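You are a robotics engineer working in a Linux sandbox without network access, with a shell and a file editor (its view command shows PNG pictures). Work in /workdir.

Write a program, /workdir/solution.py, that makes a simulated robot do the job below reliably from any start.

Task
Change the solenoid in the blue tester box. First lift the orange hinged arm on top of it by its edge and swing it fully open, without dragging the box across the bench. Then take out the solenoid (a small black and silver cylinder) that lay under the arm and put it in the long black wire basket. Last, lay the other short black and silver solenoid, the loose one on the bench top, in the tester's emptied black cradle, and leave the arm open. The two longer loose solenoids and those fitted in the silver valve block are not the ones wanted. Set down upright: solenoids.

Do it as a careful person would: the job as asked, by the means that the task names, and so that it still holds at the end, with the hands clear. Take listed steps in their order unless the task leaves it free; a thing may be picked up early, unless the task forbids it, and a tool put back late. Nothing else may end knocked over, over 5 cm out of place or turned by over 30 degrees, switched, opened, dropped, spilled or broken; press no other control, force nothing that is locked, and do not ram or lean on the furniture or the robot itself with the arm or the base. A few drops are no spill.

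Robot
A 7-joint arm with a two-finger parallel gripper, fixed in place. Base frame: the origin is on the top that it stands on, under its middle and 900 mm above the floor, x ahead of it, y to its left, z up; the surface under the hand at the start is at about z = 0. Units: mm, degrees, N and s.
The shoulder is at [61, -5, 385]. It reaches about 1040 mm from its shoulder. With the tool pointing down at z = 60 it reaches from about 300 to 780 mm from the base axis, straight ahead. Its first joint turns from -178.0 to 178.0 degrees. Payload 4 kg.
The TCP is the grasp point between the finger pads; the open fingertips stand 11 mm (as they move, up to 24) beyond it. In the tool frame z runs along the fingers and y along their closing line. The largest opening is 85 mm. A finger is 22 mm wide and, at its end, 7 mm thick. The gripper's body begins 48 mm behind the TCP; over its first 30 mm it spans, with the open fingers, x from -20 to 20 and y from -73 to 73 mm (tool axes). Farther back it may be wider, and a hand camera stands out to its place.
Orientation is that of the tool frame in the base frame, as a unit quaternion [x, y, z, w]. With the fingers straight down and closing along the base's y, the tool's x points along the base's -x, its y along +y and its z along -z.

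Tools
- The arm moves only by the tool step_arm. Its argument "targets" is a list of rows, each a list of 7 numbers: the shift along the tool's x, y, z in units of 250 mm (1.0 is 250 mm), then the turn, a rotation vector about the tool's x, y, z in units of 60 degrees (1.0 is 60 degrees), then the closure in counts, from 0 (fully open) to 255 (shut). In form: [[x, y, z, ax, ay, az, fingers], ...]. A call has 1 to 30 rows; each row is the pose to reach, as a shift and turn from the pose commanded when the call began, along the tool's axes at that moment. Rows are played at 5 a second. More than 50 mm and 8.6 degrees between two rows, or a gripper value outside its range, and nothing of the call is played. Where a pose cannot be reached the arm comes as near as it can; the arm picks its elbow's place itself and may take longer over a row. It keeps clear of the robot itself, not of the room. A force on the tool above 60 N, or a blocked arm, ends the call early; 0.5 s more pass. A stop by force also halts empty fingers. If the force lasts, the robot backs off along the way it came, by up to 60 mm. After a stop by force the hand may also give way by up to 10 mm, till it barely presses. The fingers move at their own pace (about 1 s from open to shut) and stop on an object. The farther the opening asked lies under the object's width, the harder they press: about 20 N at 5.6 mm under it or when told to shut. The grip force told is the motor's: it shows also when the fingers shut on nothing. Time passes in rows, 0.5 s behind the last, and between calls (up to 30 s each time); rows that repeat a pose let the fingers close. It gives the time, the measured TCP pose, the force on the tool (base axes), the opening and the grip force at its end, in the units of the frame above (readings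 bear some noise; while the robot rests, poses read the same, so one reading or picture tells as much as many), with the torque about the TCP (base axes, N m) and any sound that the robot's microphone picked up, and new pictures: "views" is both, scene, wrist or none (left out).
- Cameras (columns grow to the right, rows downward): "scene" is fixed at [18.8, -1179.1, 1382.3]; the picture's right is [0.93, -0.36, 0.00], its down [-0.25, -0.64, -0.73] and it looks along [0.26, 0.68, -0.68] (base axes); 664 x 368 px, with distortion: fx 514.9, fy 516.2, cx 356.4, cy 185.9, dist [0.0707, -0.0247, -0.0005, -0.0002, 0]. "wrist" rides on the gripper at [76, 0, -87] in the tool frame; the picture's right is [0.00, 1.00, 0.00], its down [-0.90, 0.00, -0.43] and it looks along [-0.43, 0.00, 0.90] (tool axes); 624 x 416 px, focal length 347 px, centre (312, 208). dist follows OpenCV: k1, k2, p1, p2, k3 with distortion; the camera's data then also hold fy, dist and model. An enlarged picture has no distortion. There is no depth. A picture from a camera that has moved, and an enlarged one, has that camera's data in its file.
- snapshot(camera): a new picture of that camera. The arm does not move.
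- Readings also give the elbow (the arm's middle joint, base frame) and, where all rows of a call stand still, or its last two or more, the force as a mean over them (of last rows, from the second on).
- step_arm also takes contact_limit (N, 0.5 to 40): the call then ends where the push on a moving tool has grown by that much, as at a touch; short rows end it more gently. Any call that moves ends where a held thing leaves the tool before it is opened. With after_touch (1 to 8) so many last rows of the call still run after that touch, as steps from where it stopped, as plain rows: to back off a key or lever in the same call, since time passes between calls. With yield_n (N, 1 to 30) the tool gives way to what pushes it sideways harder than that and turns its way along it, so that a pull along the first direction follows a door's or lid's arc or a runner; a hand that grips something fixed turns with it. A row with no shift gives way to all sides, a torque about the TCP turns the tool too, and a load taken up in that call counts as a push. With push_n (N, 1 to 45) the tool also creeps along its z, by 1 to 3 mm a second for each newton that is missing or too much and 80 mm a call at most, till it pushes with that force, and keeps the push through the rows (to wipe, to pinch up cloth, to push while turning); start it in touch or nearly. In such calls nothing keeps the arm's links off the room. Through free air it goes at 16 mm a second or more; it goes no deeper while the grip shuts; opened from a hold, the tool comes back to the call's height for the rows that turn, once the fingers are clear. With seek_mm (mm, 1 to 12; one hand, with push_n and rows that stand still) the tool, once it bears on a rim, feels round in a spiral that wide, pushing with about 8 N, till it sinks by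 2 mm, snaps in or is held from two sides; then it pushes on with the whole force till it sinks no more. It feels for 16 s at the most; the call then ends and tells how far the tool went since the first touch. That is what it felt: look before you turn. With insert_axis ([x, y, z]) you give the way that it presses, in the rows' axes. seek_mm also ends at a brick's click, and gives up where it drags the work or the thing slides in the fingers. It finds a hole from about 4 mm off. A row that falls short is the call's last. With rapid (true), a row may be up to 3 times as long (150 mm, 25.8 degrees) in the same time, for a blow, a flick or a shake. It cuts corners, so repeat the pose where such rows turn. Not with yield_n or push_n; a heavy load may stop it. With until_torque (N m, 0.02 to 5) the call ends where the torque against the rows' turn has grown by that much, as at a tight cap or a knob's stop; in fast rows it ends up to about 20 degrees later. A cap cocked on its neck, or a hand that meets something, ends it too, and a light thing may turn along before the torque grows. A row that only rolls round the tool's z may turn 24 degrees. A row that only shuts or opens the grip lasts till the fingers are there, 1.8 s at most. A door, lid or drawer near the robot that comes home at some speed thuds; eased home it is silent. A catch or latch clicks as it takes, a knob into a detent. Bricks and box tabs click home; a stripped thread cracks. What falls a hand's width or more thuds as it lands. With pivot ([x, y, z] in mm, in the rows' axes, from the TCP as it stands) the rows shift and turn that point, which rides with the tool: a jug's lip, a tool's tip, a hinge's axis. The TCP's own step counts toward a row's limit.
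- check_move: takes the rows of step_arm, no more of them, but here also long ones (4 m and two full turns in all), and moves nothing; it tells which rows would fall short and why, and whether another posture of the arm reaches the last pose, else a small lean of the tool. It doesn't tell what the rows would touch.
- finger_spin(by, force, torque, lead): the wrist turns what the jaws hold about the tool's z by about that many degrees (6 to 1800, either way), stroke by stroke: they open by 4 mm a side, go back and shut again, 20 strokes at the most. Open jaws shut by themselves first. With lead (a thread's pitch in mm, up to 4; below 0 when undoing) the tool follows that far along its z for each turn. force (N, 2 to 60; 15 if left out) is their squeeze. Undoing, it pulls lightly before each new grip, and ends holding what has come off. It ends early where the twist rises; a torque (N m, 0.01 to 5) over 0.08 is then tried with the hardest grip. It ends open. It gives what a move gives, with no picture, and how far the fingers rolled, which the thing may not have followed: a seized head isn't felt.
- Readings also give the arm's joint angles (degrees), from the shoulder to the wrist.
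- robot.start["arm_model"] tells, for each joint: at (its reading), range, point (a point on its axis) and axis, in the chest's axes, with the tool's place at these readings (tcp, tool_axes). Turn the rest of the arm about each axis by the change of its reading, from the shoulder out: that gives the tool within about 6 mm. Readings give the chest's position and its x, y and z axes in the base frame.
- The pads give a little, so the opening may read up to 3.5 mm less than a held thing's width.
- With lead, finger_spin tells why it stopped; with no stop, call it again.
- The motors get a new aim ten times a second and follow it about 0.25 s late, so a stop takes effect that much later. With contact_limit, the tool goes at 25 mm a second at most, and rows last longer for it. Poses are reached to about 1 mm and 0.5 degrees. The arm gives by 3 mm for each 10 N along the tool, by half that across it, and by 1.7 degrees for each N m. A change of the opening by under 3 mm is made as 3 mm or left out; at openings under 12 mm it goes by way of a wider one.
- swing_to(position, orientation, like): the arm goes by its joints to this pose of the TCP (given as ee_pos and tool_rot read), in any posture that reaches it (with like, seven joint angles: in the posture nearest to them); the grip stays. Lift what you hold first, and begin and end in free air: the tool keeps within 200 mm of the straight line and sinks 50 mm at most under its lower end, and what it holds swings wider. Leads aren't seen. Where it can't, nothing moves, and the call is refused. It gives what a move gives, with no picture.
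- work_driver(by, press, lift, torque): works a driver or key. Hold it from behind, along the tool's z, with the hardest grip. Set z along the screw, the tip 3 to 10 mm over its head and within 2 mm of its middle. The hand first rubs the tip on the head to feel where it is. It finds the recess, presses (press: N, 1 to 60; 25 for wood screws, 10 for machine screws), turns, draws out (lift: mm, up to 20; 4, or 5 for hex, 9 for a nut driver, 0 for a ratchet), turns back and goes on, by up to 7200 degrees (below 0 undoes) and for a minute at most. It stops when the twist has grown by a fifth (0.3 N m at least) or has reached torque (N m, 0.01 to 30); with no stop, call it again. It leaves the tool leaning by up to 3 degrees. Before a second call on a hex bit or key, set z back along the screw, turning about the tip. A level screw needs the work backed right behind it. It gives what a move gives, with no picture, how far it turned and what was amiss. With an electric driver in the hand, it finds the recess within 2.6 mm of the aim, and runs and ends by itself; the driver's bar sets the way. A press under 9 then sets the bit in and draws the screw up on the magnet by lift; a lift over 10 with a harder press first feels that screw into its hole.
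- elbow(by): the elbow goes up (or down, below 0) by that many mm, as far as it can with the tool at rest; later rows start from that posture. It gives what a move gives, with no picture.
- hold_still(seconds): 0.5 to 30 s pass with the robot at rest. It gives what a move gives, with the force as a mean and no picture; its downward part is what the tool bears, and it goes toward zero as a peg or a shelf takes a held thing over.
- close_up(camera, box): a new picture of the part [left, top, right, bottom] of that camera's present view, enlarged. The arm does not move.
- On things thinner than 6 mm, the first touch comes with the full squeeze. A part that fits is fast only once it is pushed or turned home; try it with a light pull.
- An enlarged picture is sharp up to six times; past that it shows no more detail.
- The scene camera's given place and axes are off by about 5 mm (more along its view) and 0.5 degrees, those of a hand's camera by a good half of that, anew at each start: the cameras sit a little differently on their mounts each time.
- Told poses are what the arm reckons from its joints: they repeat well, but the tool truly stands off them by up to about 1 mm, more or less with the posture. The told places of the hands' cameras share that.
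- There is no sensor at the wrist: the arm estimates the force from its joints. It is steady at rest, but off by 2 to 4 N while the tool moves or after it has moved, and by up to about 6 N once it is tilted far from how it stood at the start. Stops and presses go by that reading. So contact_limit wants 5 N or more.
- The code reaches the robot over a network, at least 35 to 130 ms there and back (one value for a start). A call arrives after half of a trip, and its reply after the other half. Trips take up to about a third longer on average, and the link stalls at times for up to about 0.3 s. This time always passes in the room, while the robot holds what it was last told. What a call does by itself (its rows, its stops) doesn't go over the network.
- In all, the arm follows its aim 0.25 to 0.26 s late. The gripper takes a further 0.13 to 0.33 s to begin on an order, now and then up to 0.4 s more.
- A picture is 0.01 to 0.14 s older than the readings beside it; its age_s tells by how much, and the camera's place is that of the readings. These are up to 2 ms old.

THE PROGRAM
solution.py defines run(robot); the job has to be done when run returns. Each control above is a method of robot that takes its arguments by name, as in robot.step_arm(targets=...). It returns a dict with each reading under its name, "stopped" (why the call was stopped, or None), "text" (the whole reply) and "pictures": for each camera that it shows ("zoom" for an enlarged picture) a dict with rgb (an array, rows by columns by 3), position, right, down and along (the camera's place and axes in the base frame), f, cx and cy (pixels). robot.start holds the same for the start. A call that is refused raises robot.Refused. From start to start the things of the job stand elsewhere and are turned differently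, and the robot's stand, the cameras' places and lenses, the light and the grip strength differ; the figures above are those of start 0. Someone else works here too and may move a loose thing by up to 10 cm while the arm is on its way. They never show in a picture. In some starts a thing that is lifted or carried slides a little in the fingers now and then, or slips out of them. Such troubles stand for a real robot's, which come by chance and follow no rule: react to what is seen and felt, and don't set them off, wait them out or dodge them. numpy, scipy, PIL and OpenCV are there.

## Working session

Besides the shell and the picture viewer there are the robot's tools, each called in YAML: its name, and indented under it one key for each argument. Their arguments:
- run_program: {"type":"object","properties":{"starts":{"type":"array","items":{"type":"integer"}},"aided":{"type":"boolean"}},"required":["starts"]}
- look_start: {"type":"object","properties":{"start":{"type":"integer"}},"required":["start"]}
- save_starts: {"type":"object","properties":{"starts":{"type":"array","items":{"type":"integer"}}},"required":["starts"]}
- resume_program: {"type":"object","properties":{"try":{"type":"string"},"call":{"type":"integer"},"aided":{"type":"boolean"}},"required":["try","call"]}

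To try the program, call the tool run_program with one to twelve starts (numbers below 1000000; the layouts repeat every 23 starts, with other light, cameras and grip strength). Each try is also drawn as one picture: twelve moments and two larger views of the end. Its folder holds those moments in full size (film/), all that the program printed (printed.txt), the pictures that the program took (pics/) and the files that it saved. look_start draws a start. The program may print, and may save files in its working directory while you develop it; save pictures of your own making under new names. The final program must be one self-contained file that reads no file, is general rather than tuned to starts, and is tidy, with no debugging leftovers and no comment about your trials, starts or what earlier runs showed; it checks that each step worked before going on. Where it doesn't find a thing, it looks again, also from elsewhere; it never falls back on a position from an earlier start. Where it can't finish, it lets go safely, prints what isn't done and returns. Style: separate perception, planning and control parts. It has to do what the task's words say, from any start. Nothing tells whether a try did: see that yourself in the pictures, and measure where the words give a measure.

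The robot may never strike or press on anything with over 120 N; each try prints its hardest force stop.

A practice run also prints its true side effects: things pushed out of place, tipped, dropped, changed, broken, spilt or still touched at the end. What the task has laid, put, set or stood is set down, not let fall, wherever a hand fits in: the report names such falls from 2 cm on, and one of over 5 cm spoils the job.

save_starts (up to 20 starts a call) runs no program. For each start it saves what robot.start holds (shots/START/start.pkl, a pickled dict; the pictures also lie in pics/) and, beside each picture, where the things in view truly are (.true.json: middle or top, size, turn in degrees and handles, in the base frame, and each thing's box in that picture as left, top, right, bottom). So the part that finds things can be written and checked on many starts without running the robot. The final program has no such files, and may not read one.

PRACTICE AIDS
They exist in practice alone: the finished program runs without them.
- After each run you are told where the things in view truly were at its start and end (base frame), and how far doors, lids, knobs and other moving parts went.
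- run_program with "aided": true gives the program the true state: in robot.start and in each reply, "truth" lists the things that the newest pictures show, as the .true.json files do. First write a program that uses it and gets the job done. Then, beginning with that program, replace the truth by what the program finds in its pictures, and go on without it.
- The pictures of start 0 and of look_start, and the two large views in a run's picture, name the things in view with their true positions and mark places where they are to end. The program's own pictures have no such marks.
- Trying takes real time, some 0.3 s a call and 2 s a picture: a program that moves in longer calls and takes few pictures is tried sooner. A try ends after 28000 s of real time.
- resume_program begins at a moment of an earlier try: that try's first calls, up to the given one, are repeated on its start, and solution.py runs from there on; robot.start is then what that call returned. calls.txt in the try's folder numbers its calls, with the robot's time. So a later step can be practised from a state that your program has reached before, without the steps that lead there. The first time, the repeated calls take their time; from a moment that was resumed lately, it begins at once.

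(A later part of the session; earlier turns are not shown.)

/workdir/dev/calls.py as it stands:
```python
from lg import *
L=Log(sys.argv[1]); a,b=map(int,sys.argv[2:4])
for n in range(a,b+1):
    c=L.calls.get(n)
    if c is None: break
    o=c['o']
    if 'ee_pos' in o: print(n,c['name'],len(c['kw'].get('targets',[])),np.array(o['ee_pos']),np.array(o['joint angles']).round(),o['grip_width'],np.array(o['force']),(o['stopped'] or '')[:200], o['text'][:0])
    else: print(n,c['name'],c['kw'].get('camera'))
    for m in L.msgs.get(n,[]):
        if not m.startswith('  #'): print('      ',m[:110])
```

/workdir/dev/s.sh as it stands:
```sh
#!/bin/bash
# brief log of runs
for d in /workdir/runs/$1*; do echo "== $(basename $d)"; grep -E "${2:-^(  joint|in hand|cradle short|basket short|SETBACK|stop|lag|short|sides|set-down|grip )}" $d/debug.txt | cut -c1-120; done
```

run_program:
  starts: [116,117,118,119,121,122,123,126,129,130]

```text
start 116: the program ran to its end; ended at 494 s after 251 calls; force stops 0; side effects: none; picture: runs/022_start116/film.png
truly, at the start (base frame, mm): probe arm middle [526.0, 74.0, 115.0], turned to 0.1 degrees (shut -9.0, open 106.0); spare solenoid middle [515.0, 51.0, 94.0], turned -45.0 degrees; lock-up solenoid middle [219.0, -417.0, 16.0], turned -57.0 degrees; tester cradle top [509.0, 57.0, 79.0], turned -45.0 degrees; solenoid tester middle [509.0, 57.0, 60.0], turned -45.0 degrees; steel parts dish middle [438.0, -170.0, 21.0], turned -45.0 degrees; test key middle [509.0, -57.0, 35.0], slid to -0.0 (shut 0.0, open 2.0); tester on key middle [480.0, -29.0, 35.0], slid to -0.0 (shut 0.0, open 2.0); servo cover middle [339.0, -85.0, 6.0], turned -45.0 degrees; spacer sleeve middle [659.0, -364.0, 4.0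], turned -45.0 degrees; valve body bolt middle [708.0, -300.0, 4.0], turned 175.0 degrees; valve body bolt middle [703.0, -314.0, 4.0], turned 178.0 degrees; valve body bolt middle [700.0, -334.0, 4.0], turned -156.0 degrees; valve body bolt middle [701.0, -346.0, 4.0], turned 176.0 degrees
truly, at the end (base frame, mm): probe arm middle [564.0, 112.0, 152.0], turned to 106.0 degrees (shut -9.0, open 106.0); spare solenoid middle [810.0, 10.0, 20.0], turned -56.0 degrees; mesh basket top [868.0, -75.0, 5.0], turned -57.0 degrees; lock-up solenoid middle [510.0, 57.0, 95.0], turned 135.0 degrees; tester cradle top [509.0, 57.0, 79.0], turned -45.0 degrees; solenoid tester middle [509.0, 57.0, 60.0], turned -45.0 degrees; tester on key middle [480.0, -29.0, 35.0], slid to -0.0 (shut 0.0, open 2.0); test key middle [509.0, -57.0, 35.0], slid to -0.0 (shut 0.0, open 2.0); solenoid tester plug middle [688.0, 292.0, 200.0], turned -45.0 degrees; solenoid tester cord middle [628.0, 229.0, 38.0]; servo cover middle [339.0, -85.0, 6.0], turned -45.0 degrees; steel parts dish middle [438.0, -169.0, 21.0], turned -45.0 degrees; bath heat key middle [280.0, 224.0, 45.0], slid to -0.0 (shut 0.0, open 2.0); funnel middle [240.0, 14.0, 63.0], turned -45.0 degrees; bath lid middle [276.0, 361.0, 205.0], turned -45.0 degrees; ultrasonic bath plug middle [490.0, 490.0, 270.0], turned -45.0 degrees
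truly, parts that move: probe arm turns from -9 (shut) to 106 (open) degrees: 0.1 at the start, 0.1 to 106 on the way, 106 at the end; test key slides from 0 (shut) to 2 (open) mm: -0 at the start, -0 to -0 on the way, -0 at the end; tester on key slides from 0 (shut) to 2 (open) mm: -0 at the start, -0 to -0 on the way, -0 at the end; pliers handle turns from 0 (shut) to 24 (open) degrees: -0 at the start, -0 to -0 on the way, -0 at the end; bath heat key slides from 0 (shut) to 2 (open) mm: -0 at the start, -0 to -0 on the way, -0 at the end
Trying again: the solenoid slipped out of the fingers.
Trying again: the solenoid slipped out of the fingers.
Trying again: the solenoid slipped out of the fingers.
Done: the old solenoid is in the basket, the new one in the cradle, and the orange arm is open.

start 117: the program ran to its end; ended at 164 s after 84 calls; force stops 0; side effects: none; picture: runs/022_start117/film.png
truly, at the start (base frame, mm): probe arm middle [526.0, 74.0, 115.0], turned to 0.1 degrees (shut -9.0, open 106.0); spare solenoid middle [515.0, 51.0, 94.0], turned -45.0 degrees; mesh basket top [920.0, -75.0, 5.0], turned -38.0 degrees; lock-up solenoid middle [302.0, -225.0, 16.0], turned 80.0 degrees; tester cradle top [509.0, 57.0, 79.0], turned -45.0 degrees; solenoid tester middle [509.0, 57.0, 60.0], turned -45.0 degrees; solenoid tester plug middle [688.0, 292.0, 200.0], turned -45.0 degrees; tester on key middle [480.0, -29.0, 35.0], slid to -0.0 (shut 0.0, open 2.0); test key middle [509.0, -57.0, 35.0], slid to -0.0 (shut 0.0, open 2.0); solenoid tester cord middle [628.0, 229.0, 38.0]; steel parts dish middle [438.0, -170.0, 21.0], turned -45.0 degrees; servo cover middle [339.0, -85.0, 6.0], turned -45.0 degrees;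 bath lid middle [276.0, 361.0, 205.0], turned -45.0 degrees; ultrasonic bath plug middle [490.0, 490.0, 270.0], turned -45.0 degrees
truly, at the end (base frame, mm): probe arm middle [564.0, 112.0, 152.0], turned to 106.0 degrees (shut -9.0, open 106.0); spare solenoid middle [850.0, -2.0, 19.0], turned -45.0 degrees; mesh basket top [920.0, -75.0, 5.0], turned -38.0 degrees; lock-up solenoid middle [510.0, 56.0, 95.0], turned -45.0 degrees; tester cradle top [509.0, 57.0, 79.0], turned -45.0 degrees; solenoid tester middle [509.0, 57.0, 60.0], turned -45.0 degrees; tester on key middle [480.0, -29.0, 35.0], slid to -0.0 (shut 0.0, open 2.0); test key middle [509.0, -57.0, 35.0], slid to -0.0 (shut 0.0, open 2.0); solenoid tester plug middle [688.0, 292.0, 200.0], turned -45.0 degrees; solenoid tester cord middle [628.0, 229.0, 38.0]; servo cover middle [339.0, -85.0, 6.0], turned -45.0 degrees; steel parts dish middle [438.0, -170.0, 21.0], turned -45.0 degrees; bath heat key middle [280.0, 224.0, 45.0], slid to -0.0 (shut 0.0, open 2.0); funnel middle [240.0, 14.0, 63.0], turned -45.0 degrees; bath lid middle [276.0, 361.0, 205.0], turned -45.0 degrees; bath start key middle [252.0, 252.0, 45.0], slid to -0.0 (shut 0.0, open 2.0)
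truly, parts that move: probe arm turns from -9 (shut) to 106 (open) degrees: 0.1 at the start, 0.1 to 106 on the way, 106 at the end; tester on key slides from 0 (shut) to 2 (open) mm: -0 at the start, -0 to -0 on the way, -0 at the end; test key slides from 0 (shut) to 2 (open) mm: -0 at the start, -0 to -0 on the way, -0 at the end; bath heat key slides from 0 (shut) to 2 (open) mm: -0 at the start, -0 to -0 on the way, -0 at the end; bath start key slides from 0 (shut) to 2 (open) mm: -0 at the start, -0 to -0 on the way, -0 at the end
Done: the old solenoid is in the basket, the new one in the cradle, and the orange arm is open.

start 118: the program ran to its end; ended at 166 s after 82 calls; force stops 0; side effects: none; picture: runs/022_start118/film.png
truly, at the start (base frame, mm): probe arm middle [562.0, 109.0, 115.0], turned to 0.1 degrees (shut -9.0, open 106.0); spare solenoid middle [550.0, 86.0, 94.0], turned -45.0 degrees; mesh basket top [952.0, -55.0, 5.0], turned 149.0 degrees; lock-up solenoid middle [218.0, -317.0, 16.0], turned -9.0 degrees; tester cradle top [544.0, 92.0, 79.0], turned -45.0 degrees; solenoid tester middle [544.0, 92.0, 60.0], turned -45.0 degrees; bath lid middle [311.0, 396.0, 205.0], turned -45.0 degrees; solenoid tester plug middle [723.0, 328.0, 200.0], turned -45.0 degrees; funnel middle [276.0, 50.0, 63.0], turned -45.0 degrees
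truly, at the end (base frame, mm): probe arm middle [600.0, 147.0, 152.0], turned to 106.0 degrees (shut -9.0, open 106.0); spare solenoid middle [881.0, -5.0, 19.0], turned -33.0 degrees; mesh basket top [952.0, -55.0, 5.0], turned 149.0 degrees; lock-up solenoid middle [544.0, 93.0, 95.0], turned -45.0 degrees; tester cradle top [544.0, 92.0, 79.0], turned -45.0 degrees; solenoid tester middle [544.0, 92.0, 60.0], turned -45.0 degrees; tester on key middle [516.0, 7.0, 35.0], slid to -0.0 (shut 0.0, open 2.0); test key middle [544.0, -22.0, 35.0], slid to -0.0 (shut 0.0, open 2.0); solenoid tester plug middle [723.0, 328.0, 200.0], turned -45.0 degrees; solenoid tester cord middle [664.0, 264.0, 38.0]; servo cover middle [375.0, -49.0, 6.0], turned -45.0 degrees; steel parts dish middle [474.0, -134.0, 21.0], turned -45.0 degrees; bath heat key middle [315.0, 259.0, 45.0], slid to -0.0 (shut 0.0, open 2.0); funnel middle [276.0, 50.0, 63.0], turned -45.0 degrees; bath lid middle [311.0, 396.0, 205.0], turned -45.0 degrees; ultrasonic bath plug middle [525.0, 526.0, 270.0], turned -45.0 degrees
truly, parts that move: probe arm turns from -9 (shut) to 106 (open) degrees: 0.1 at the start, 0.1 to 106 on the way, 106 at the end; tester on key slides from 0 (shut) to 2 (open) mm: -0 at the start, -0 to -0 on the way, -0 at the end; test key slides from 0 (shut) to 2 (open) mm: -0 at the start, -0 to -0 on the way, -0 at the end; bath heat key slides from 0 (shut) to 2 (open) mm: -0 at the start, -0 to -0 on the way, -0 at the end
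Done: the old solenoid is in the basket, the new one in the cradle, and the orange arm is open.

start 119: the program ran to its end; ended at 200 s after 101 calls; force stops 0; side effects: none; picture: runs/022_start119/film.png
truly, at the start (base frame, mm): probe arm middle [597.0, 74.0, 115.0], turned to 0.1 degrees (shut -9.0, open 106.0); spare solenoid middle [586.0, 51.0, 94.0], turned -45.0 degrees; lock-up solenoid middle [294.0, -271.0, 16.0], turned -81.0 degrees; tester cradle top [580.0, 57.0, 79.0], turned -45.0 degrees; solenoid tester middle [580.0, 57.0, 60.0], turned -45.0 degrees; tester on key middle [551.0, -29.0, 35.0], slid to -0.0 (shut 0.0, open 2.0); test key middle [579.0, -57.0, 35.0], slid to -0.0 (shut 0.0, open 2.0); funnel middle [311.0, 14.0, 63.0], turned -45.0 degrees; servo cover middle [410.0, -85.0, 6.0], turned -45.0 degrees; steel parts dish middle [509.0, -170.0, 21.0], turned -45.0 degrees; bath heat key middle [351.0, 224.0, 45.0], slid to -0.0 (shut 0.0, open 2.0); bath lid middle [346.0, 361.0, 205.0], turned -45.0 degrees
truly, at the end (base frame, mm): probe arm middle [635.0, 112.0, 152.0], turned to 106.0 degrees (shut -9.0, open 106.0); spare solenoid middle [838.0, -41.0, 20.0], turned -32.0 degrees; mesh basket top [916.0, -107.0, 5.0], turned -30.0 degrees; lock-up solenoid middle [580.0, 57.0, 95.0], turned -44.0 degrees; tester cradle top [580.0, 57.0, 79.0], turned -45.0 degrees; solenoid tester middle [580.0, 57.0, 60.0], turned -45.0 degrees; tester on key middle [551.0, -29.0, 35.0], slid to -0.0 (shut 0.0, open 2.0); test key middle [579.0, -57.0, 35.0], slid to -0.0 (shut 0.0, open 2.0); solenoid tester plug middle [759.0, 292.0, 200.0], turned -45.0 degrees; solenoid tester cord middle [699.0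, 228.0, 38.0]; servo cover middle [410.0, -85.0, 6.0], turned -45.0 degrees; steel parts dish middle [509.0, -170.0, 21.0], turned -45.0 degrees; bath heat key middle [351.0, 224.0, 45.0], slid to -0.0 (shut 0.0, open 2.0); funnel middle [311.0, 14.0, 63.0], turned -45.0 degrees; bath lid middle [346.0, 361.0, 205.0], turned -45.0 degrees; bath start key middle [323.0, 252.0, 45.0], slid to -0.0 (shut 0.0, open 2.0)
truly, parts that move: probe arm turns from -9 (shut) to 106 (open) degrees: 0.1 at the start, 0.1 to 106 on the way, 106 at the end; tester on key slides from 0 (shut) to 2 (open) mm: -0 at the start, -0 to -0 on the way, -0 at the end; test key slides from 0 (shut) to 2 (open) mm: -0 at the start, -0 to -0 on the way, -0 at the end; bath heat key slides from 0 (shut) to 2 (open) mm: -0 at the start, -0 to -0 on the way, -0 at the end; bath start key slides from 0 (shut) to 2 (open) mm: -0 at the start, -0 to -0 on the way, -0 at the end
Trying again: the old solenoid cannot be set down upright with this hold.
Done: the old solenoid is in the basket, the new one in the cradle, and the orange arm is open.

start 121: the program ran to its end; ended at 169 s after 83 calls; force stops 0; side effects: none; picture: runs/022_start121/film.png
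truly, at the start (base frame, mm): probe arm middle [562.0, 39.0, 115.0], turned to 0.1 degrees (shut -9.0, open 106.0); spare solenoid middle [550.0, 15.0, 94.0], turned -45.0 degrees; lock-up solenoid middle [321.0, -246.0, 16.0], turned -54.0 degrees; tester cradle top [544.0, 21.0, 79.0], turned -45.0 degrees; solenoid tester middle [544.0, 21.0, 60.0], turned -45.0 degrees; steel parts dish middle [474.0, -205.0, 21.0], turned -45.0 degrees; test key middle [544.0, -92.0, 35.0], slid to -0.0 (shut 0.0, open 2.0); servo cover middle [375.0, -120.0, 6.0], turned -45.0 degrees; tester on key middle [516.0, -64.0, 35.0], slid to -0.0 (shut 0.0, open 2.0); spacer sleeve middle [695.0, -399.0, 4.0], turned -45.0 degrees
truly, at the end (base frame, mm): probe arm middle [600.0, 77.0, 152.0], turned to 106.0 degrees (shut -9.0, open 106.0); spare solenoid middle [909.0, -122.0, 19.0], turned -82.0 degrees; lock-up solenoid middle [544.0, 22.0, 95.0], turned -45.0 degrees; tester cradle top [544.0, 21.0, 79.0], turned -45.0 degrees; solenoid tester middle [544.0, 21.0, 60.0], turned -45.0 degrees; tester on key middle [516.0, -64.0, 35.0], slid to -0.0 (shut 0.0, open 2.0); test key middle [544.0, -92.0, 35.0], slid to -0.0 (shut 0.0, open 2.0); solenoid tester plug middle [723.0, 257.0, 200.0], turned -45.0 degrees; solenoid tester cord middle [664.0, 193.0, 38.0]; servo cover middle [375.0, -120.0, 6.0], turned -45.0 degrees; steel parts dish middle [474.0, -205.0, 21.0], turned -45.0 degrees; bath heat key middle [315.0, 188.0, 45.0], slid to -0.0 (shut 0.0, open 2.0); funnel middle [276.0, -21.0, 63.0], turned -45.0 degrees; bath lid middle [311.0, 325.0, 205.0], turned -45.0 degrees; bath start key middle [287.0, 217.0, 45.0], slid to -0.0 (shut 0.0, open 2.0); ultrasonic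 bath plug middle [525.0, 455.0, 270.0], turned -45.0 degrees
truly, parts that move: probe arm turns from -9 (shut) to 106 (open) degrees: 0.1 at the start, 0.1 to 106 on the way, 106 at the end; test key slides from 0 (shut) to 2 (open) mm: -0 at the start, -0 to -0 on the way, -0 at the end; tester on key slides from 0 (shut) to 2 (open) mm: -0 at the start, -0 to -0 on the way, -0 at the end; bath heat key slides from 0 (shut) to 2 (open) mm: -0 at the start, -0 to -0 on the way, -0 at the end; bath start key slides from 0 (shut) to 2 (open) mm: -0 at the start, -0 to -0 on the way, -0 at the end
Done: the old solenoid is in the basket, the new one in the cradle, and the orange arm is open.

start 122: the program ran to its end; ended at 585 s after 251 calls; force stops 0; side effects: none; picture: runs/022_start122/film.png
truly, at the start (base frame, mm): probe arm middle [562.0, 109.0, 115.0], turned to 0.1 degrees (shut -9.0, open 106.0); spare solenoid middle [550.0, 86.0, 94.0], turned -45.0 degrees; mesh basket top [890.0, -99.0, 5.0], turned -25.0 degrees; lock-up solenoid middle [173.0, -226.0, 16.0], turned 136.0 degrees; tester cradle top [544.0, 92.0, 79.0], turned -45.0 degrees; solenoid tester middle [544.0, 92.0, 60.0], turned -45.0 degrees; tester on key middle [516.0, 7.0, 35.0], slid to -0.0 (shut 0.0, open 2.0); test key middle [544.0, -22.0, 35.0], slid to -0.0 (shut 0.0, open 2.0); servo cover middle [375.0, -49.0, 6.0], turned -45.0 degrees; steel parts dish middle [474.0, -134.0, 21.0], turned -45.0 degrees; funnel middle [276.0, 50.0, 63.0], turned -45.0 degrees
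truly, at the end (base frame, mm): probe arm middle [600.0, 147.0, 152.0], turned to 106.0 degrees (shut -9.0, open 106.0); spare solenoid middle [846.0, -112.0, 19.0], turned -26.0 degrees; mesh basket top [890.0, -99.0, 5.0], turned -25.0 degrees; lock-up solenoid middle [545.0, 93.0, 95.0], turned -45.0 degrees; tester cradle top [544.0, 92.0, 79.0], turned -45.0 degrees; solenoid tester middle [544.0, 92.0, 60.0], turned -45.0 degrees; tester on key middle [516.0, 7.0, 35.0], slid to -0.0 (shut 0.0, open 2.0); test key middle [544.0, -22.0, 35.0], slid to -0.0 (shut 0.0, open 2.0); solenoid tester plug middle [723.0, 328.0, 200.0], turned -45.0 degrees; solenoid tester cord middle [664.0, 264.0, 38.0]; servo cover middle [375.0, -49.0, 6.0], turned -45.0 degrees; steel parts dish middle [474.0, -134.0, 21.0], turned -45.0 degrees; bath heat key middle [315.0, 259.0, 45.0], slid to -0.0 (shut 0.0, open 2.0); funnel middle [276.0, 50.0, 63.0], turned -45.0 degrees; bath lid middle [311.0, 396.0, 205.0], turned -45.0 degrees; bath start key middle [287.0, 287.0, 45.0], slid to -0.0 (shut 0.0, open 2.0)
truly, parts that move: probe arm turns from -9 (shut) to 106 (open) degrees: 0.1 at the start, 0.1 to 106 on the way, 106 at the end; tester on key slides from 0 (shut) to 2 (open) mm: -0 at the start, -0 to -0 on the way, -0 at the end; test key slides from 0 (shut) to 2 (open) mm: -0 at the start, -0 to -0 on the way, -0 at the end; bath heat key slides from 0 (shut) to 2 (open) mm: -0 at the start, -0 to -0 on the way, -0 at the end; bath start key slides from 0 (shut) to 2 (open) mm: -0 at the start, -0 to -0 on the way, -0 at the end; pliers handle turns from 0 (shut) to 24 (open) degrees: -0 at the start, -0 to -0 on the way, -0 at the end
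Trying again: a swing was refused (it found no way there; nothing moved).
Trying again: the solenoid slipped out of the fingers.
Trying again: the old solenoid is no longer where it was.
Trying again: the old solenoid is no longer where it was.
Trying again: the old solenoid is no longer where it was.
Trying again: the old solenoid is no longer where it was.
Trying again: the old solenoid is no longer where it was.
Trying again: the old solenoid is no longer where it was.
Trying again: the old solenoid is no longer where it was.
Trying again: the old solenoid is no longer where it was.
Trying again: the old solenoid is no longer where it was.
Trying again: the old solenoid is no longer where it was.
Trying again: the old solenoid is no longer where it was.
Trying again: the old solenoid is no longer where it was.
Trying again: the old solenoid is no longer where it was.
Trying again: the solenoid slipped out of the fingers.
Trying again: the new solenoid is no longer where it was.
Not done: set the old solenoid down upright (it lies in the basket where the hand cannot take it).

start 123: the program ran to its end; ended at 175 s after 89 calls; force stops 0; side effects: none; picture: runs/022_start123/film.png
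truly, at the start (base frame, mm): probe arm middle [526.0, 74.0, 115.0], turned to 0.1 degrees (shut -9.0, open 106.0); spare solenoid middle [515.0, 51.0, 94.0], turned -45.0 degrees; mesh basket top [969.0, -99.0, 5.0], turned -46.0 degrees; lock-up solenoid middle [216.0, -212.0, 16.0], turned -36.0 degrees; tester cradle top [509.0, 57.0, 79.0], turned -45.0 degrees; solenoid tester middle [509.0, 57.0, 60.0], turned -45.0 degrees
truly, at the end (base frame, mm): probe arm middle [564.0, 112.0, 152.0], turned to 106.0 degrees (shut -9.0, open 106.0); spare solenoid middle [929.0, -40.0, 19.0], turned -53.0 degrees; lock-up solenoid middle [509.0, 58.0, 95.0], turned -45.0 degrees; tester cradle top [509.0, 57.0, 79.0], turned -45.0 degrees; solenoid tester middle [509.0, 57.0, 60.0], turned -45.0 degrees; tester on key middle [480.0, -29.0, 35.0], slid to -0.0 (shut 0.0, open 2.0); test key middle [509.0, -57.0, 35.0], slid to -0.0 (shut 0.0, open 2.0); solenoid tester plug middle [688.0, 292.0, 200.0], turned -45.0 degrees; solenoid tester cord middle [628.0, 229.0, 38.0]; servo cover middle [339.0, -85.0, 6.0], turned -45.0 degrees; steel parts dish middle [438.0, -170.0, 21.0], turned -45.0 degrees; bath heat key middle [280.0, 224.0, 45.0], slid to -0.0 (shut 0.0, open 2.0); funnel middle [240.0, 14.0, 63.0], turned -45.0 degrees; bath lid middle [276.0, 361.0, 205.0], turned -45.0 degrees
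truly, parts that move: probe arm turns from -9 (shut) to 106 (open) degrees: 0.1 at the start, 0.1 to 106 on the way, 106 at the end; tester on key slides from 0 (shut) to 2 (open) mm: -0 at the start, -0 to -0 on the way, -0 at the end; test key slides from 0 (shut) to 2 (open) mm: -0 at the start, -0 to -0 on the way, -0 at the end; bath heat key slides from 0 (shut) to 2 (open) mm: -0 at the start, -0 to -0 on the way, -0 at the end
Done: the old solenoid is in the basket, the new one in the cradle, and the orange arm is open.

start 126: the program ran to its end; ended at 265 s after 135 calls; force stops 0; side effects: none; picture: runs/022_start126/film.png
truly, at the start (base frame, mm): probe arm middle [526.0, 74.0, 115.0], turned to 0.1 degrees (shut -9.0, open 106.0); spare solenoid middle [515.0, 51.0, 94.0], turned -45.0 degrees; mesh basket top [880.0, -60.0, 5.0], turned -61.0 degrees; lock-up solenoid middle [346.0, -534.0, 16.0], turned -33.0 degrees; tester cradle top [509.0, 57.0, 79.0], turned -45.0 degrees; solenoid tester middle [509.0, 57.0, 60.0], turned -45.0 degrees; test key middle [509.0, -57.0, 35.0], slid to -0.0 (shut 0.0, open 2.0); tester on key middle [480.0, -29.0, 35.0], slid to -0.0 (shut 0.0, open 2.0); steel parts dish middle [438.0, -170.0, 21.0], turned -45.0 degrees; servo cover middle [339.0, -85.0, 6.0], turned -45.0 degrees; funnel middle [240.0, 14.0, 63.0], turned -45.0 degrees
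truly, at the end (base frame, mm): probe arm middle [564.0, 112.0, 152.0], turned to 106.0 degrees (shut -9.0, open 106.0); spare solenoid middle [833.0, 9.0, 20.0], turned -67.0 degrees; lock-up solenoid middle [509.0, 57.0, 95.0], turned -45.0 degrees; tester cradle top [509.0, 57.0, 79.0], turned -45.0 degrees; solenoid tester middle [509.0, 57.0, 60.0], turned -45.0 degrees; tester on key middle [480.0, -29.0, 35.0], slid to -0.0 (shut 0.0, open 2.0); test key middle [509.0, -57.0, 35.0], slid to -0.0 (shut 0.0, open 2.0); solenoid tester cord middle [628.0, 229.0, 38.0]; servo cover middle [339.0, -85.0, 6.0], turned -45.0 degrees; steel parts dish middle [438.0, -170.0, 21.0], turned -45.0 degrees; bath heat key middle [280.0, 224.0, 45.0], slid to -0.0 (shut 0.0, open 2.0); funnel middle [240.0, 14.0, 63.0], turned -45.0 degrees; bath lid middle [276.0, 361.0, 205.0], turned -45.0 degrees; ultrasonic bath plug middle [490.0, 490.0, 270.0], turned -45.0 degrees
truly, parts that move: probe arm turns from -9 (shut) to 106 (open) degrees: 0.1 at the start, 0.1 to 106 on the way, 106 at the end; test key slides from 0 (shut) to 2 (open) mm: -0 at the start, -0 to -0 on the way, -0 at the end; tester on key slides from 0 (shut) to 2 (open) mm: -0 at the start, -0 to -0 on the way, -0 at the end; pliers handle turns from 0 (shut) to 24 (open) degrees: -0 at the start, -0 to -0 on the way, -0 at the end; bath heat key slides from 0 (shut) to 2 (open) mm: -0 at the start, -0 to -0 on the way, -0 at the end
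Trying again: the solenoid slipped out of the fingers.
Trying again: the solenoid slipped out of the fingers.
Trying again: the new solenoid is no longer where it was.
Done: the old solenoid is in the basket, the new one in the cradle, and the orange arm is open.

start 129: the program ran to its end; ended at 197 s after 98 calls; force stops 0; side effects: none; picture: runs/022_start129/film.png
truly, at the start (base frame, mm): probe arm middle [526.0, 74.0, 115.0], turned to 0.1 degrees (shut -9.0, open 106.0); spare solenoid middle [515.0, 51.0, 94.0], turned -45.0 degrees; mesh basket top [875.0, -109.0, 5.0], turned 104.0 degrees; lock-up solenoid middle [421.0, -365.0, 16.0], turned 90.0 degrees; tester cradle top [509.0, 57.0, 79.0], turned -45.0 degrees; solenoid tester middle [509.0, 57.0, 60.0], turned -45.0 degrees; bath lid middle [276.0, 361.0, 205.0], turned -45.0 degrees; ultrasonic bath plug middle [490.0, 490.0, 270.0], turned -45.0 degrees; ultrasonic bath middle [276.0, 361.0, 93.0], turned -45.0 degrees; solenoid tester plug middle [688.0, 292.0, 200.0], turned -45.0 degrees; ultrasonic bath cord middle [447.0, 474.0, 68.0]; lid middle [205.0, 629.0, 216.0], turned -45.0 degrees
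truly, at the end (base frame, mm): probe arm middle [564.0, 112.0, 152.0], turned to 106.0 degrees (shut -9.0, open 106.0); spare solenoid middle [865.0, -37.0, 19.0], turned -76.0 degrees; mesh basket top [875.0, -109.0, 5.0], turned 104.0 degrees; lock-up solenoid middle [510.0, 58.0, 95.0], turned -45.0 degrees; tester cradle top [509.0, 57.0, 79.0], turned -45.0 degrees; solenoid tester middle [509.0, 57.0, 60.0], turned -45.0 degrees; tester on key middle [480.0, -29.0, 35.0], slid to -0.0 (shut 0.0, open 2.0); test key middle [509.0, -57.0, 35.0], slid to -0.0 (shut 0.0, open 2.0); solenoid tester plug middle [688.0, 292.0, 200.0], turned -45.0 degrees; solenoid tester cord middle [629.0, 228.0, 38.0]; servo cover middle [339.0, -85.0, 6.0], turned -45.0 degrees; steel parts dish middle [438.0, -170.0, 21.0], turned -45.0 degrees; bath heat key middle [280.0, 224.0, 45.0], slid to -0.0 (shut 0.0, open 2.0); funnel middle [240.0, 14.0, 63.0], turned -45.0 degrees; bath lid middle [276.0, 361.0, 205.0], turned -45.0 degrees; ultrasonic bath plug middle [490.0, 490.0, 270.0], turned -45.0 degrees
truly, parts that move: probe arm turns from -9 (shut) to 106 (open) degrees: 0.1 at the start, 0.1 to 106 on the way, 106 at the end; tester on key slides from 0 (shut) to 2 (open) mm: -0 at the start, -0 to -0 on the way, -0 at the end; test key slides from 0 (shut) to 2 (open) mm: -0 at the start, -0 to -0 on the way, -0 at the end; pliers handle turns from 0 (shut) to 24 (open) degrees: -0 at the start, -0 to -0 on the way, -0 at the end; bath heat key slides from 0 (shut) to 2 (open) mm: -0 at the start, -0 to -0 on the way, -0 at the end
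Trying again: the new solenoid is no longer where it was.
Done: the old solenoid is in the basket, the new one in the cradle, and the orange arm is open.

start 130: the program ran to its end; ended at 371 s after 213 calls; force stops 0; side effects: none; picture: runs/022_start130/film.png
truly, at the start (base frame, mm): probe arm middle [526.0, 74.0, 115.0], turned to 0.1 degrees (shut -9.0, open 106.0); spare solenoid middle [515.0, 51.0, 94.0], turned -45.0 degrees; mesh basket top [875.0, -100.0, 5.0], turned 120.0 degrees; lock-up solenoid middle [148.0, -318.0, 16.0], turned 2.0 degrees; tester cradle top [509.0, 57.0, 79.0], turned -45.0 degrees; solenoid tester middle [509.0, 57.0, 60.0], turned -45.0 degrees; tester on key middle [480.0, -29.0, 35.0], slid to -0.0 (shut 0.0, open 2.0); test key middle [509.0, -57.0, 35.0], slid to -0.0 (shut 0.0, open 2.0); steel parts dish middle [438.0, -170.0, 21.0], turned -45.0 degrees; servo cover middle [339.0, -85.0, 6.0], turned -45.0 degrees
truly, at the end (base frame, mm): probe arm middle [564.0, 112.0, 152.0], turned to 106.0 degrees (shut -9.0, open 106.0); spare solenoid middle [827.0, -7.0, 19.0], turned -60.0 degrees; mesh basket top [875.0, -100.0, 5.0], turned 120.0 degrees; lock-up solenoid middle [510.0, 57.0, 95.0], turned -45.0 degrees; tester cradle top [509.0, 57.0, 79.0], turned -45.0 degrees; solenoid tester middle [509.0, 57.0, 60.0], turned -45.0 degrees; tester on key middle [480.0, -29.0, 35.0], slid to -0.0 (shut 0.0, open 2.0); test key middle [509.0, -57.0, 35.0], slid to -0.0 (shut 0.0, open 2.0); solenoid tester plug middle [688.0, 292.0, 200.0], turned -45.0 degrees; solenoid tester cord middle [628.0, 229.0, 38.0]; servo cover middle [339.0, -85.0, 6.0], turned -45.0 degrees;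 steel parts dish middle [438.0, -170.0, 21.0], turned -45.0 degrees; bath heat key middle [280.0, 224.0, 45.0], slid to -0.0 (shut 0.0, open 2.0); funnel middle [240.0, 14.0, 63.0], turned -45.0 degrees; bath lid middle [276.0, 361.0, 205.0], turned -45.0 degrees; ultrasonic bath plug middle [490.0, 490.0, 270.0], turned -45.0 degrees
truly, parts that move: probe arm turns from -9 (shut) to 106 (open) degrees: 0.1 at the start, 0.1 to 106 on the way, 106 at the end; tester on key slides from 0 (shut) to 2 (open) mm: -0 at the start, -0 to -0 on the way, -0 at the end; test key slides from 0 (shut) to 2 (open) mm: -0 at the start, -0 to -0 on the way, -0 at the end; bath heat key slides from 0 (shut) to 2 (open) mm: -0 at the start, -0 to -0 on the way, -0 at the end
Trying again: the solenoid slipped out of the fingers.
Trying again: the solenoid slipped out of the fingers.
Trying again: the solenoid slipped out of the fingers.
Done: the old solenoid is in the basket, the new one in the cradle, and the orange arm is open.
```

```bash
cd /workdir; grep -v '^  #' runs/022_start122/debug.txt | cut -c1-120 | head -42; python dev/calls.py 022_start122 0 4;  python dev/calls.py 022_start122 38 56 | grep -v '^    '; dev/s.sh 022_start119 'in hand|slid|set-down|SETBACK'; dev/s.sh 022_start116 'grip|SETBACK|stop|sides';  dev/s.sh 022_start130 'grip|SETBACK|stop|sides'; dev/s.sh 022_start126 'grip|SETBACK|stop|sides'
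```

```text
SETBACK a swing was refused (it found no way there; nothing moved)
tester [544.9 91.7] -45.2 [-0.4 -1.1 -1.8 -0.1 -0.1 -0.0] 0.06
refit [0.4 -0.4] -0.30 0.38
arm -2.00 0.96
arm beside 2.00 0.91
refit [0.0 0.0] 0.00 0.77
arm 102.0 0.96
basket fit [888.7 -98.2 0.0] -25.4 1.07 0.72
fit wrist old 35 [552.7 83.7 91.7] -44.9 -0.27 -0.14 53.5
kinds 39.6 53.8
set-down 51.3 [-80.3 -19.3 -3.6 -7.0 -3.9] 4.29 9.20
set-down 51.3 [-76.3 -17.4 1.0 -6.9 -3.7] 1.36 4.76
confirm [553.1 84.2 91.3] -45.2 -0.34 0.32 59.3
  joint [552.7 83.8 92.1] -45.1 -0.32 -0.04 55.5
grip 50.8 20.9
rim -2.50 0.95 4.00 0.46
in hand [0.5 1.1 -4.6] [-0.3 -0.7 -0.1] 43.6 rolled 0.84 43.7
   slid [0.5 0.1 -3.1]
set-down 51.3 [-74.8 -17.8 2.0 -7.6 -3.7] 0.14 3.26
rim 0.00 0.89 0.50 0.43
in hand [0.3 1.2 -1.8] [-0.3 -2.8 -1.6] 43.6 rolled 0.85 43.8
   slid [0.3 0.3 -0.3]
stop stopped in row 11: the held thing left the tool; the command [808.5 -81.9 141.9] [-1.9 -1.3 -1.3]
SETBACK the solenoid slipped out of the fingers
fit wrist old 35 [832.3 -84.5 24.4] -85.5 3.76 158.4 22.9
fit wrist old 50 [833.0 -87.7 23.4] -86.1 28.0 -165.8 23.7
fit wrist old 50 [743.3 -102.4 17.0] -116.3 -10.5 124.7 19.4
fit wrist old 50 [814.3 -127.9 19.7] -119.9 -4.80 -151.1 19.3
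fit wrist old 50 [756.1 3.4 28.2] 151.6 -27.2 161.8 19.2
fit wrist old 50 [848.9 -103.5 16.8] -29.1 -0.69 1.14 35.4
fit wrist old 50 [743.9 -103.0 17.1] -111.7 -10.8 92.4 18.7
fit wrist old 50 [704.9 21.5 19.6] 32.3 19.5 155.8 23.2
fit wrist old 50 [890.0 -123.4 24.6] 37.0 -6.48 -170.0 22.2
fit wrist old 50 [837.6 8.0 20.1] 65.0 -6.46 -170.6 17.0
fit wrist old 50 [806.2 24.7 20.2] 64.6 -6.83 -168.1 17.5
fit wrist old 50 [892.7 -77.0 24.2] -84.6 -16.8 -122.0 23.0
fit wrist old 35 [849.7 -102.5 17.0] -31.2 -0.89 5.36 32.7
grasp 70.5 35.2 [-6.0 -10.1 -117.1]
grasp 70.5 35.2 [-6.0 -10.1 -117.1]
confirm [850.2 -101.7 15.4] -29.3 1.15 8.13 15.7
SETBACK the old solenoid is no longer where it was
fit wrist old 35 [848.8 -103.7 16.7] -29.0 -0.49 0.90 39.3
0 start 0 [419.8 -33.7 424.3] [-130.  -39.  -77.   94.  -38.   95. -127.] 85.2 [0. 0. 0.]  
1 snapshot scene
       SETBACK a swing was refused (it found no way there; nothing moved)
2 snapshot scene
3 swing_to 0 [587.4 104.6 359.9] [11. 33. -1. 69.  0. 78. -0.] 85.2 [ 2.5  0.2 -2. ]  
4 snapshot wrist
38 step_arm 13 [551.7  86.6 106.4] [  30.   52.   32.   93.  -31.   47. -121.] 65.2 [-0.3 -1.2  0.6]  
39 step_arm 8 [551.7  86.6 106.5] [  30.   52.   32.   93.  -31.   47. -121.] 50.8 [-0.1 -1.4  1.2]  
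40 step_arm 7 [551.6  87.1 157.1] [  32.   48.   35.   92.  -28.   53. -123.] 50.8 [-0.8 -1.5 -2.6]  
41 step_arm 15 [793.2 -70.8 189.6] [   3.   71.   32.   26.  -24.   81. -105.] 50.8 [ 0.4 -2.1 -2. ]  
42 snapshot wrist
43 close_up wrist
44 step_arm 2 [796.1 -75.8 189.4] [   2.   71.   31.   26.  -24.   80. -104.] 50.8 [-0.2 -0.9 -0.8]  
45 snapshot wrist
46 close_up wrist
47 step_arm 2 [797.1 -76.1 190.4] [   3.   71.   31.   27.  -24.   79. -103.] 50.8 [ 0.1  0.1 -0.8]  
48 step_arm 21 [808.5 -81.9 141.9] [   1.   77.   31.   22.  -24.   78. -105.] 41.2 [-1.9 -1.3 -1.3] stopped in row 11: the held thing left the tool; the commanded pose is now the measured one 
49 step_arm 6 [796.9 -75.7 190.6] [   3.   71.   31.   26.  -24.   80. -104.] 41.2 [ 0.6 -1.7 -1.5]  
50 step_arm 4 [796.9 -75.6 249.6] [   0.   70.   31.   16.  -23.   89. -105.] 41.2 [-0.4  0.9  0.4]  
51 step_arm 4 [797.  -75.7 249.1] [   0.   70.   31.   16.  -23.   89. -105.] 84.8 [-0.3  1.   0.2]  
52 step_arm 21 [ 838.5 -112.3  294.5] [-13.  60.   4.  34. -21.  67.  49.] 84.8 [ 0.  -2.5  0.3]  
53 step_arm 3 [ 842.  -114.9  300.1] [-14.  59.   2.  36. -20.  65.  61.] 84.4 [ 0.1 -2.5  0.1]  
54 close_up wrist
55 snapshot wrist
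56 close_up wrist
== 022_start119
set-down 51.3 [-78.3 -15.2 -5.9 -13.4 -0.3] 6.78 17.8
set-down 51.3 [-74.6 -12.7 -2.9 -12.9 -0.7] 3.73 11.7
set-down 10.0 [-96.0 15.2 -0.8 -3.3 13.7] 0.00 2.30
in hand [-0.6 0.4 -3.0] [2.1 0.2 -0.9] 30.1 rolled 37.7 34.8
   slid [-0.7 0.0 -2.5]
set-down 10.0 [-84.1 25.4 -0.8 -3.5 23.4] 1.92 63.2
SETBACK the old solenoid cannot be set down upright with this hold
set-down 51.3 [-75.9 -11.9 -1.4 -12.6 -0.3] 6.66 16.7
set-down 51.3 [-73.1 -12.6 -1.5 -13.5 -0.8] 3.66 11.8
set-down 10.0 [-97.0 18.4 -0.2 -3.5 15.0] 0.00 2.45
in hand [-0.7 1.7 -1.4] [-0.8 -0.3 -2.7] 27.8 rolled 35.7 31.0
   slid [-0.9 0.4 -0.3]
in hand [-0.5 2.2 -3.2] [-0.7 -1.2 -0.6] 43.5 rolled 1.64 43.8
   slid [-0.6 0.6 -0.8]
== 022_start116
grip 9.90 44.5
stop stopped in row 7: the held thing left the tool; the commande [515.9 46.8 179.1] [1.7 0.0 1.1]
SETBACK the solenoid slipped out of the fingers
sides 2 [522.7 38.5 97.8] -91.5 7.05 -83.7 45.3
grip 51.2 40.6
sides 2 [514.7 56.9 91.5] -44.8 -1.03 -54.4 51.7
grip 51.2 40.3
grip 9.90 44.8
grip 54.0 40.0
stop stopped in row 7: the held thing left the tool; the commande [219.6 -417.6 73.5] [0.3 0.1 0.7]
SETBACK the solenoid slipped out of the fingers
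grip 54.0 37.4
stop stopped in row 16: the held thing left the tool; the command [456.1 -197.6 248.9] [-0.4 -1.2 0.5]
SETBACK the solenoid slipped out of the fingers
sides 2 [475.6 -378.5 12.4] 106.4 -0.42 107.9 50.0
grip 54.0 37.0
sides 2 [507.3 56.3 91.0] 135.4 -0.14 30.2 53.6
grip 54.0 40.1
== 022_start130
grip 10.0 43.9
stop stopped in row 5: the held thing left the tool; the commande [512.2 44.4 173.9] [-1.1 0.6 -0.3]
SETBACK the solenoid slipped out of the fingers
sides 2 [521.8 41.4 90.8] -44.7 -0.95 -59.1 48.6
grip 50.8 40.6
grip 10.0 43.3
stop stopped in row 6: the held thing left the tool; the commande [508.7 50.2 178.4] [0.0 1.2 0.2]
SETBACK the solenoid slipped out of the fingers
sides 2 [525.8 40.0 91.1] -43.4 -0.29 -30.4 51.3
grip 51.2 38.5
grip 10.0 43.6
grip 54.0 39.4
stop stopped in row 5: the held thing left the tool; the commande [147.5 -320.5 62.5] [-0.8 1.0 -0.9]
SETBACK the solenoid slipped out of the fingers
grip 54.0 39.7
stop stopped in row 7: the force on the tool changed by as much a [508.3 55.5 106.9] [-0.4 0.5 2.3]
== 022_start126
stop stopped in row 10: the force on the tool changed by as much  [531.4 24.3 128.0] [1.2 -2.2 0.7]
grip 10.0 26.8
sides 2 [348.2 -536.6 11.6] -33.7 0.03 0.41 46.5
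grip 54.0 23.7
stop stopped in row 16: the held thing left the tool; the command [520.9 -268.6 251.0] [0.2 1.5 0.4]
SETBACK the solenoid slipped out of the fingers
grip 54.0 23.5
stop stopped in row 4: the held thing left the tool; the commande [506.3 -319.8 190.6] [0.8 2.0 -0.4]
SETBACK the solenoid slipped out of the fingers
SETBACK the new solenoid is no longer where it was
grip 54.0 24.1
```

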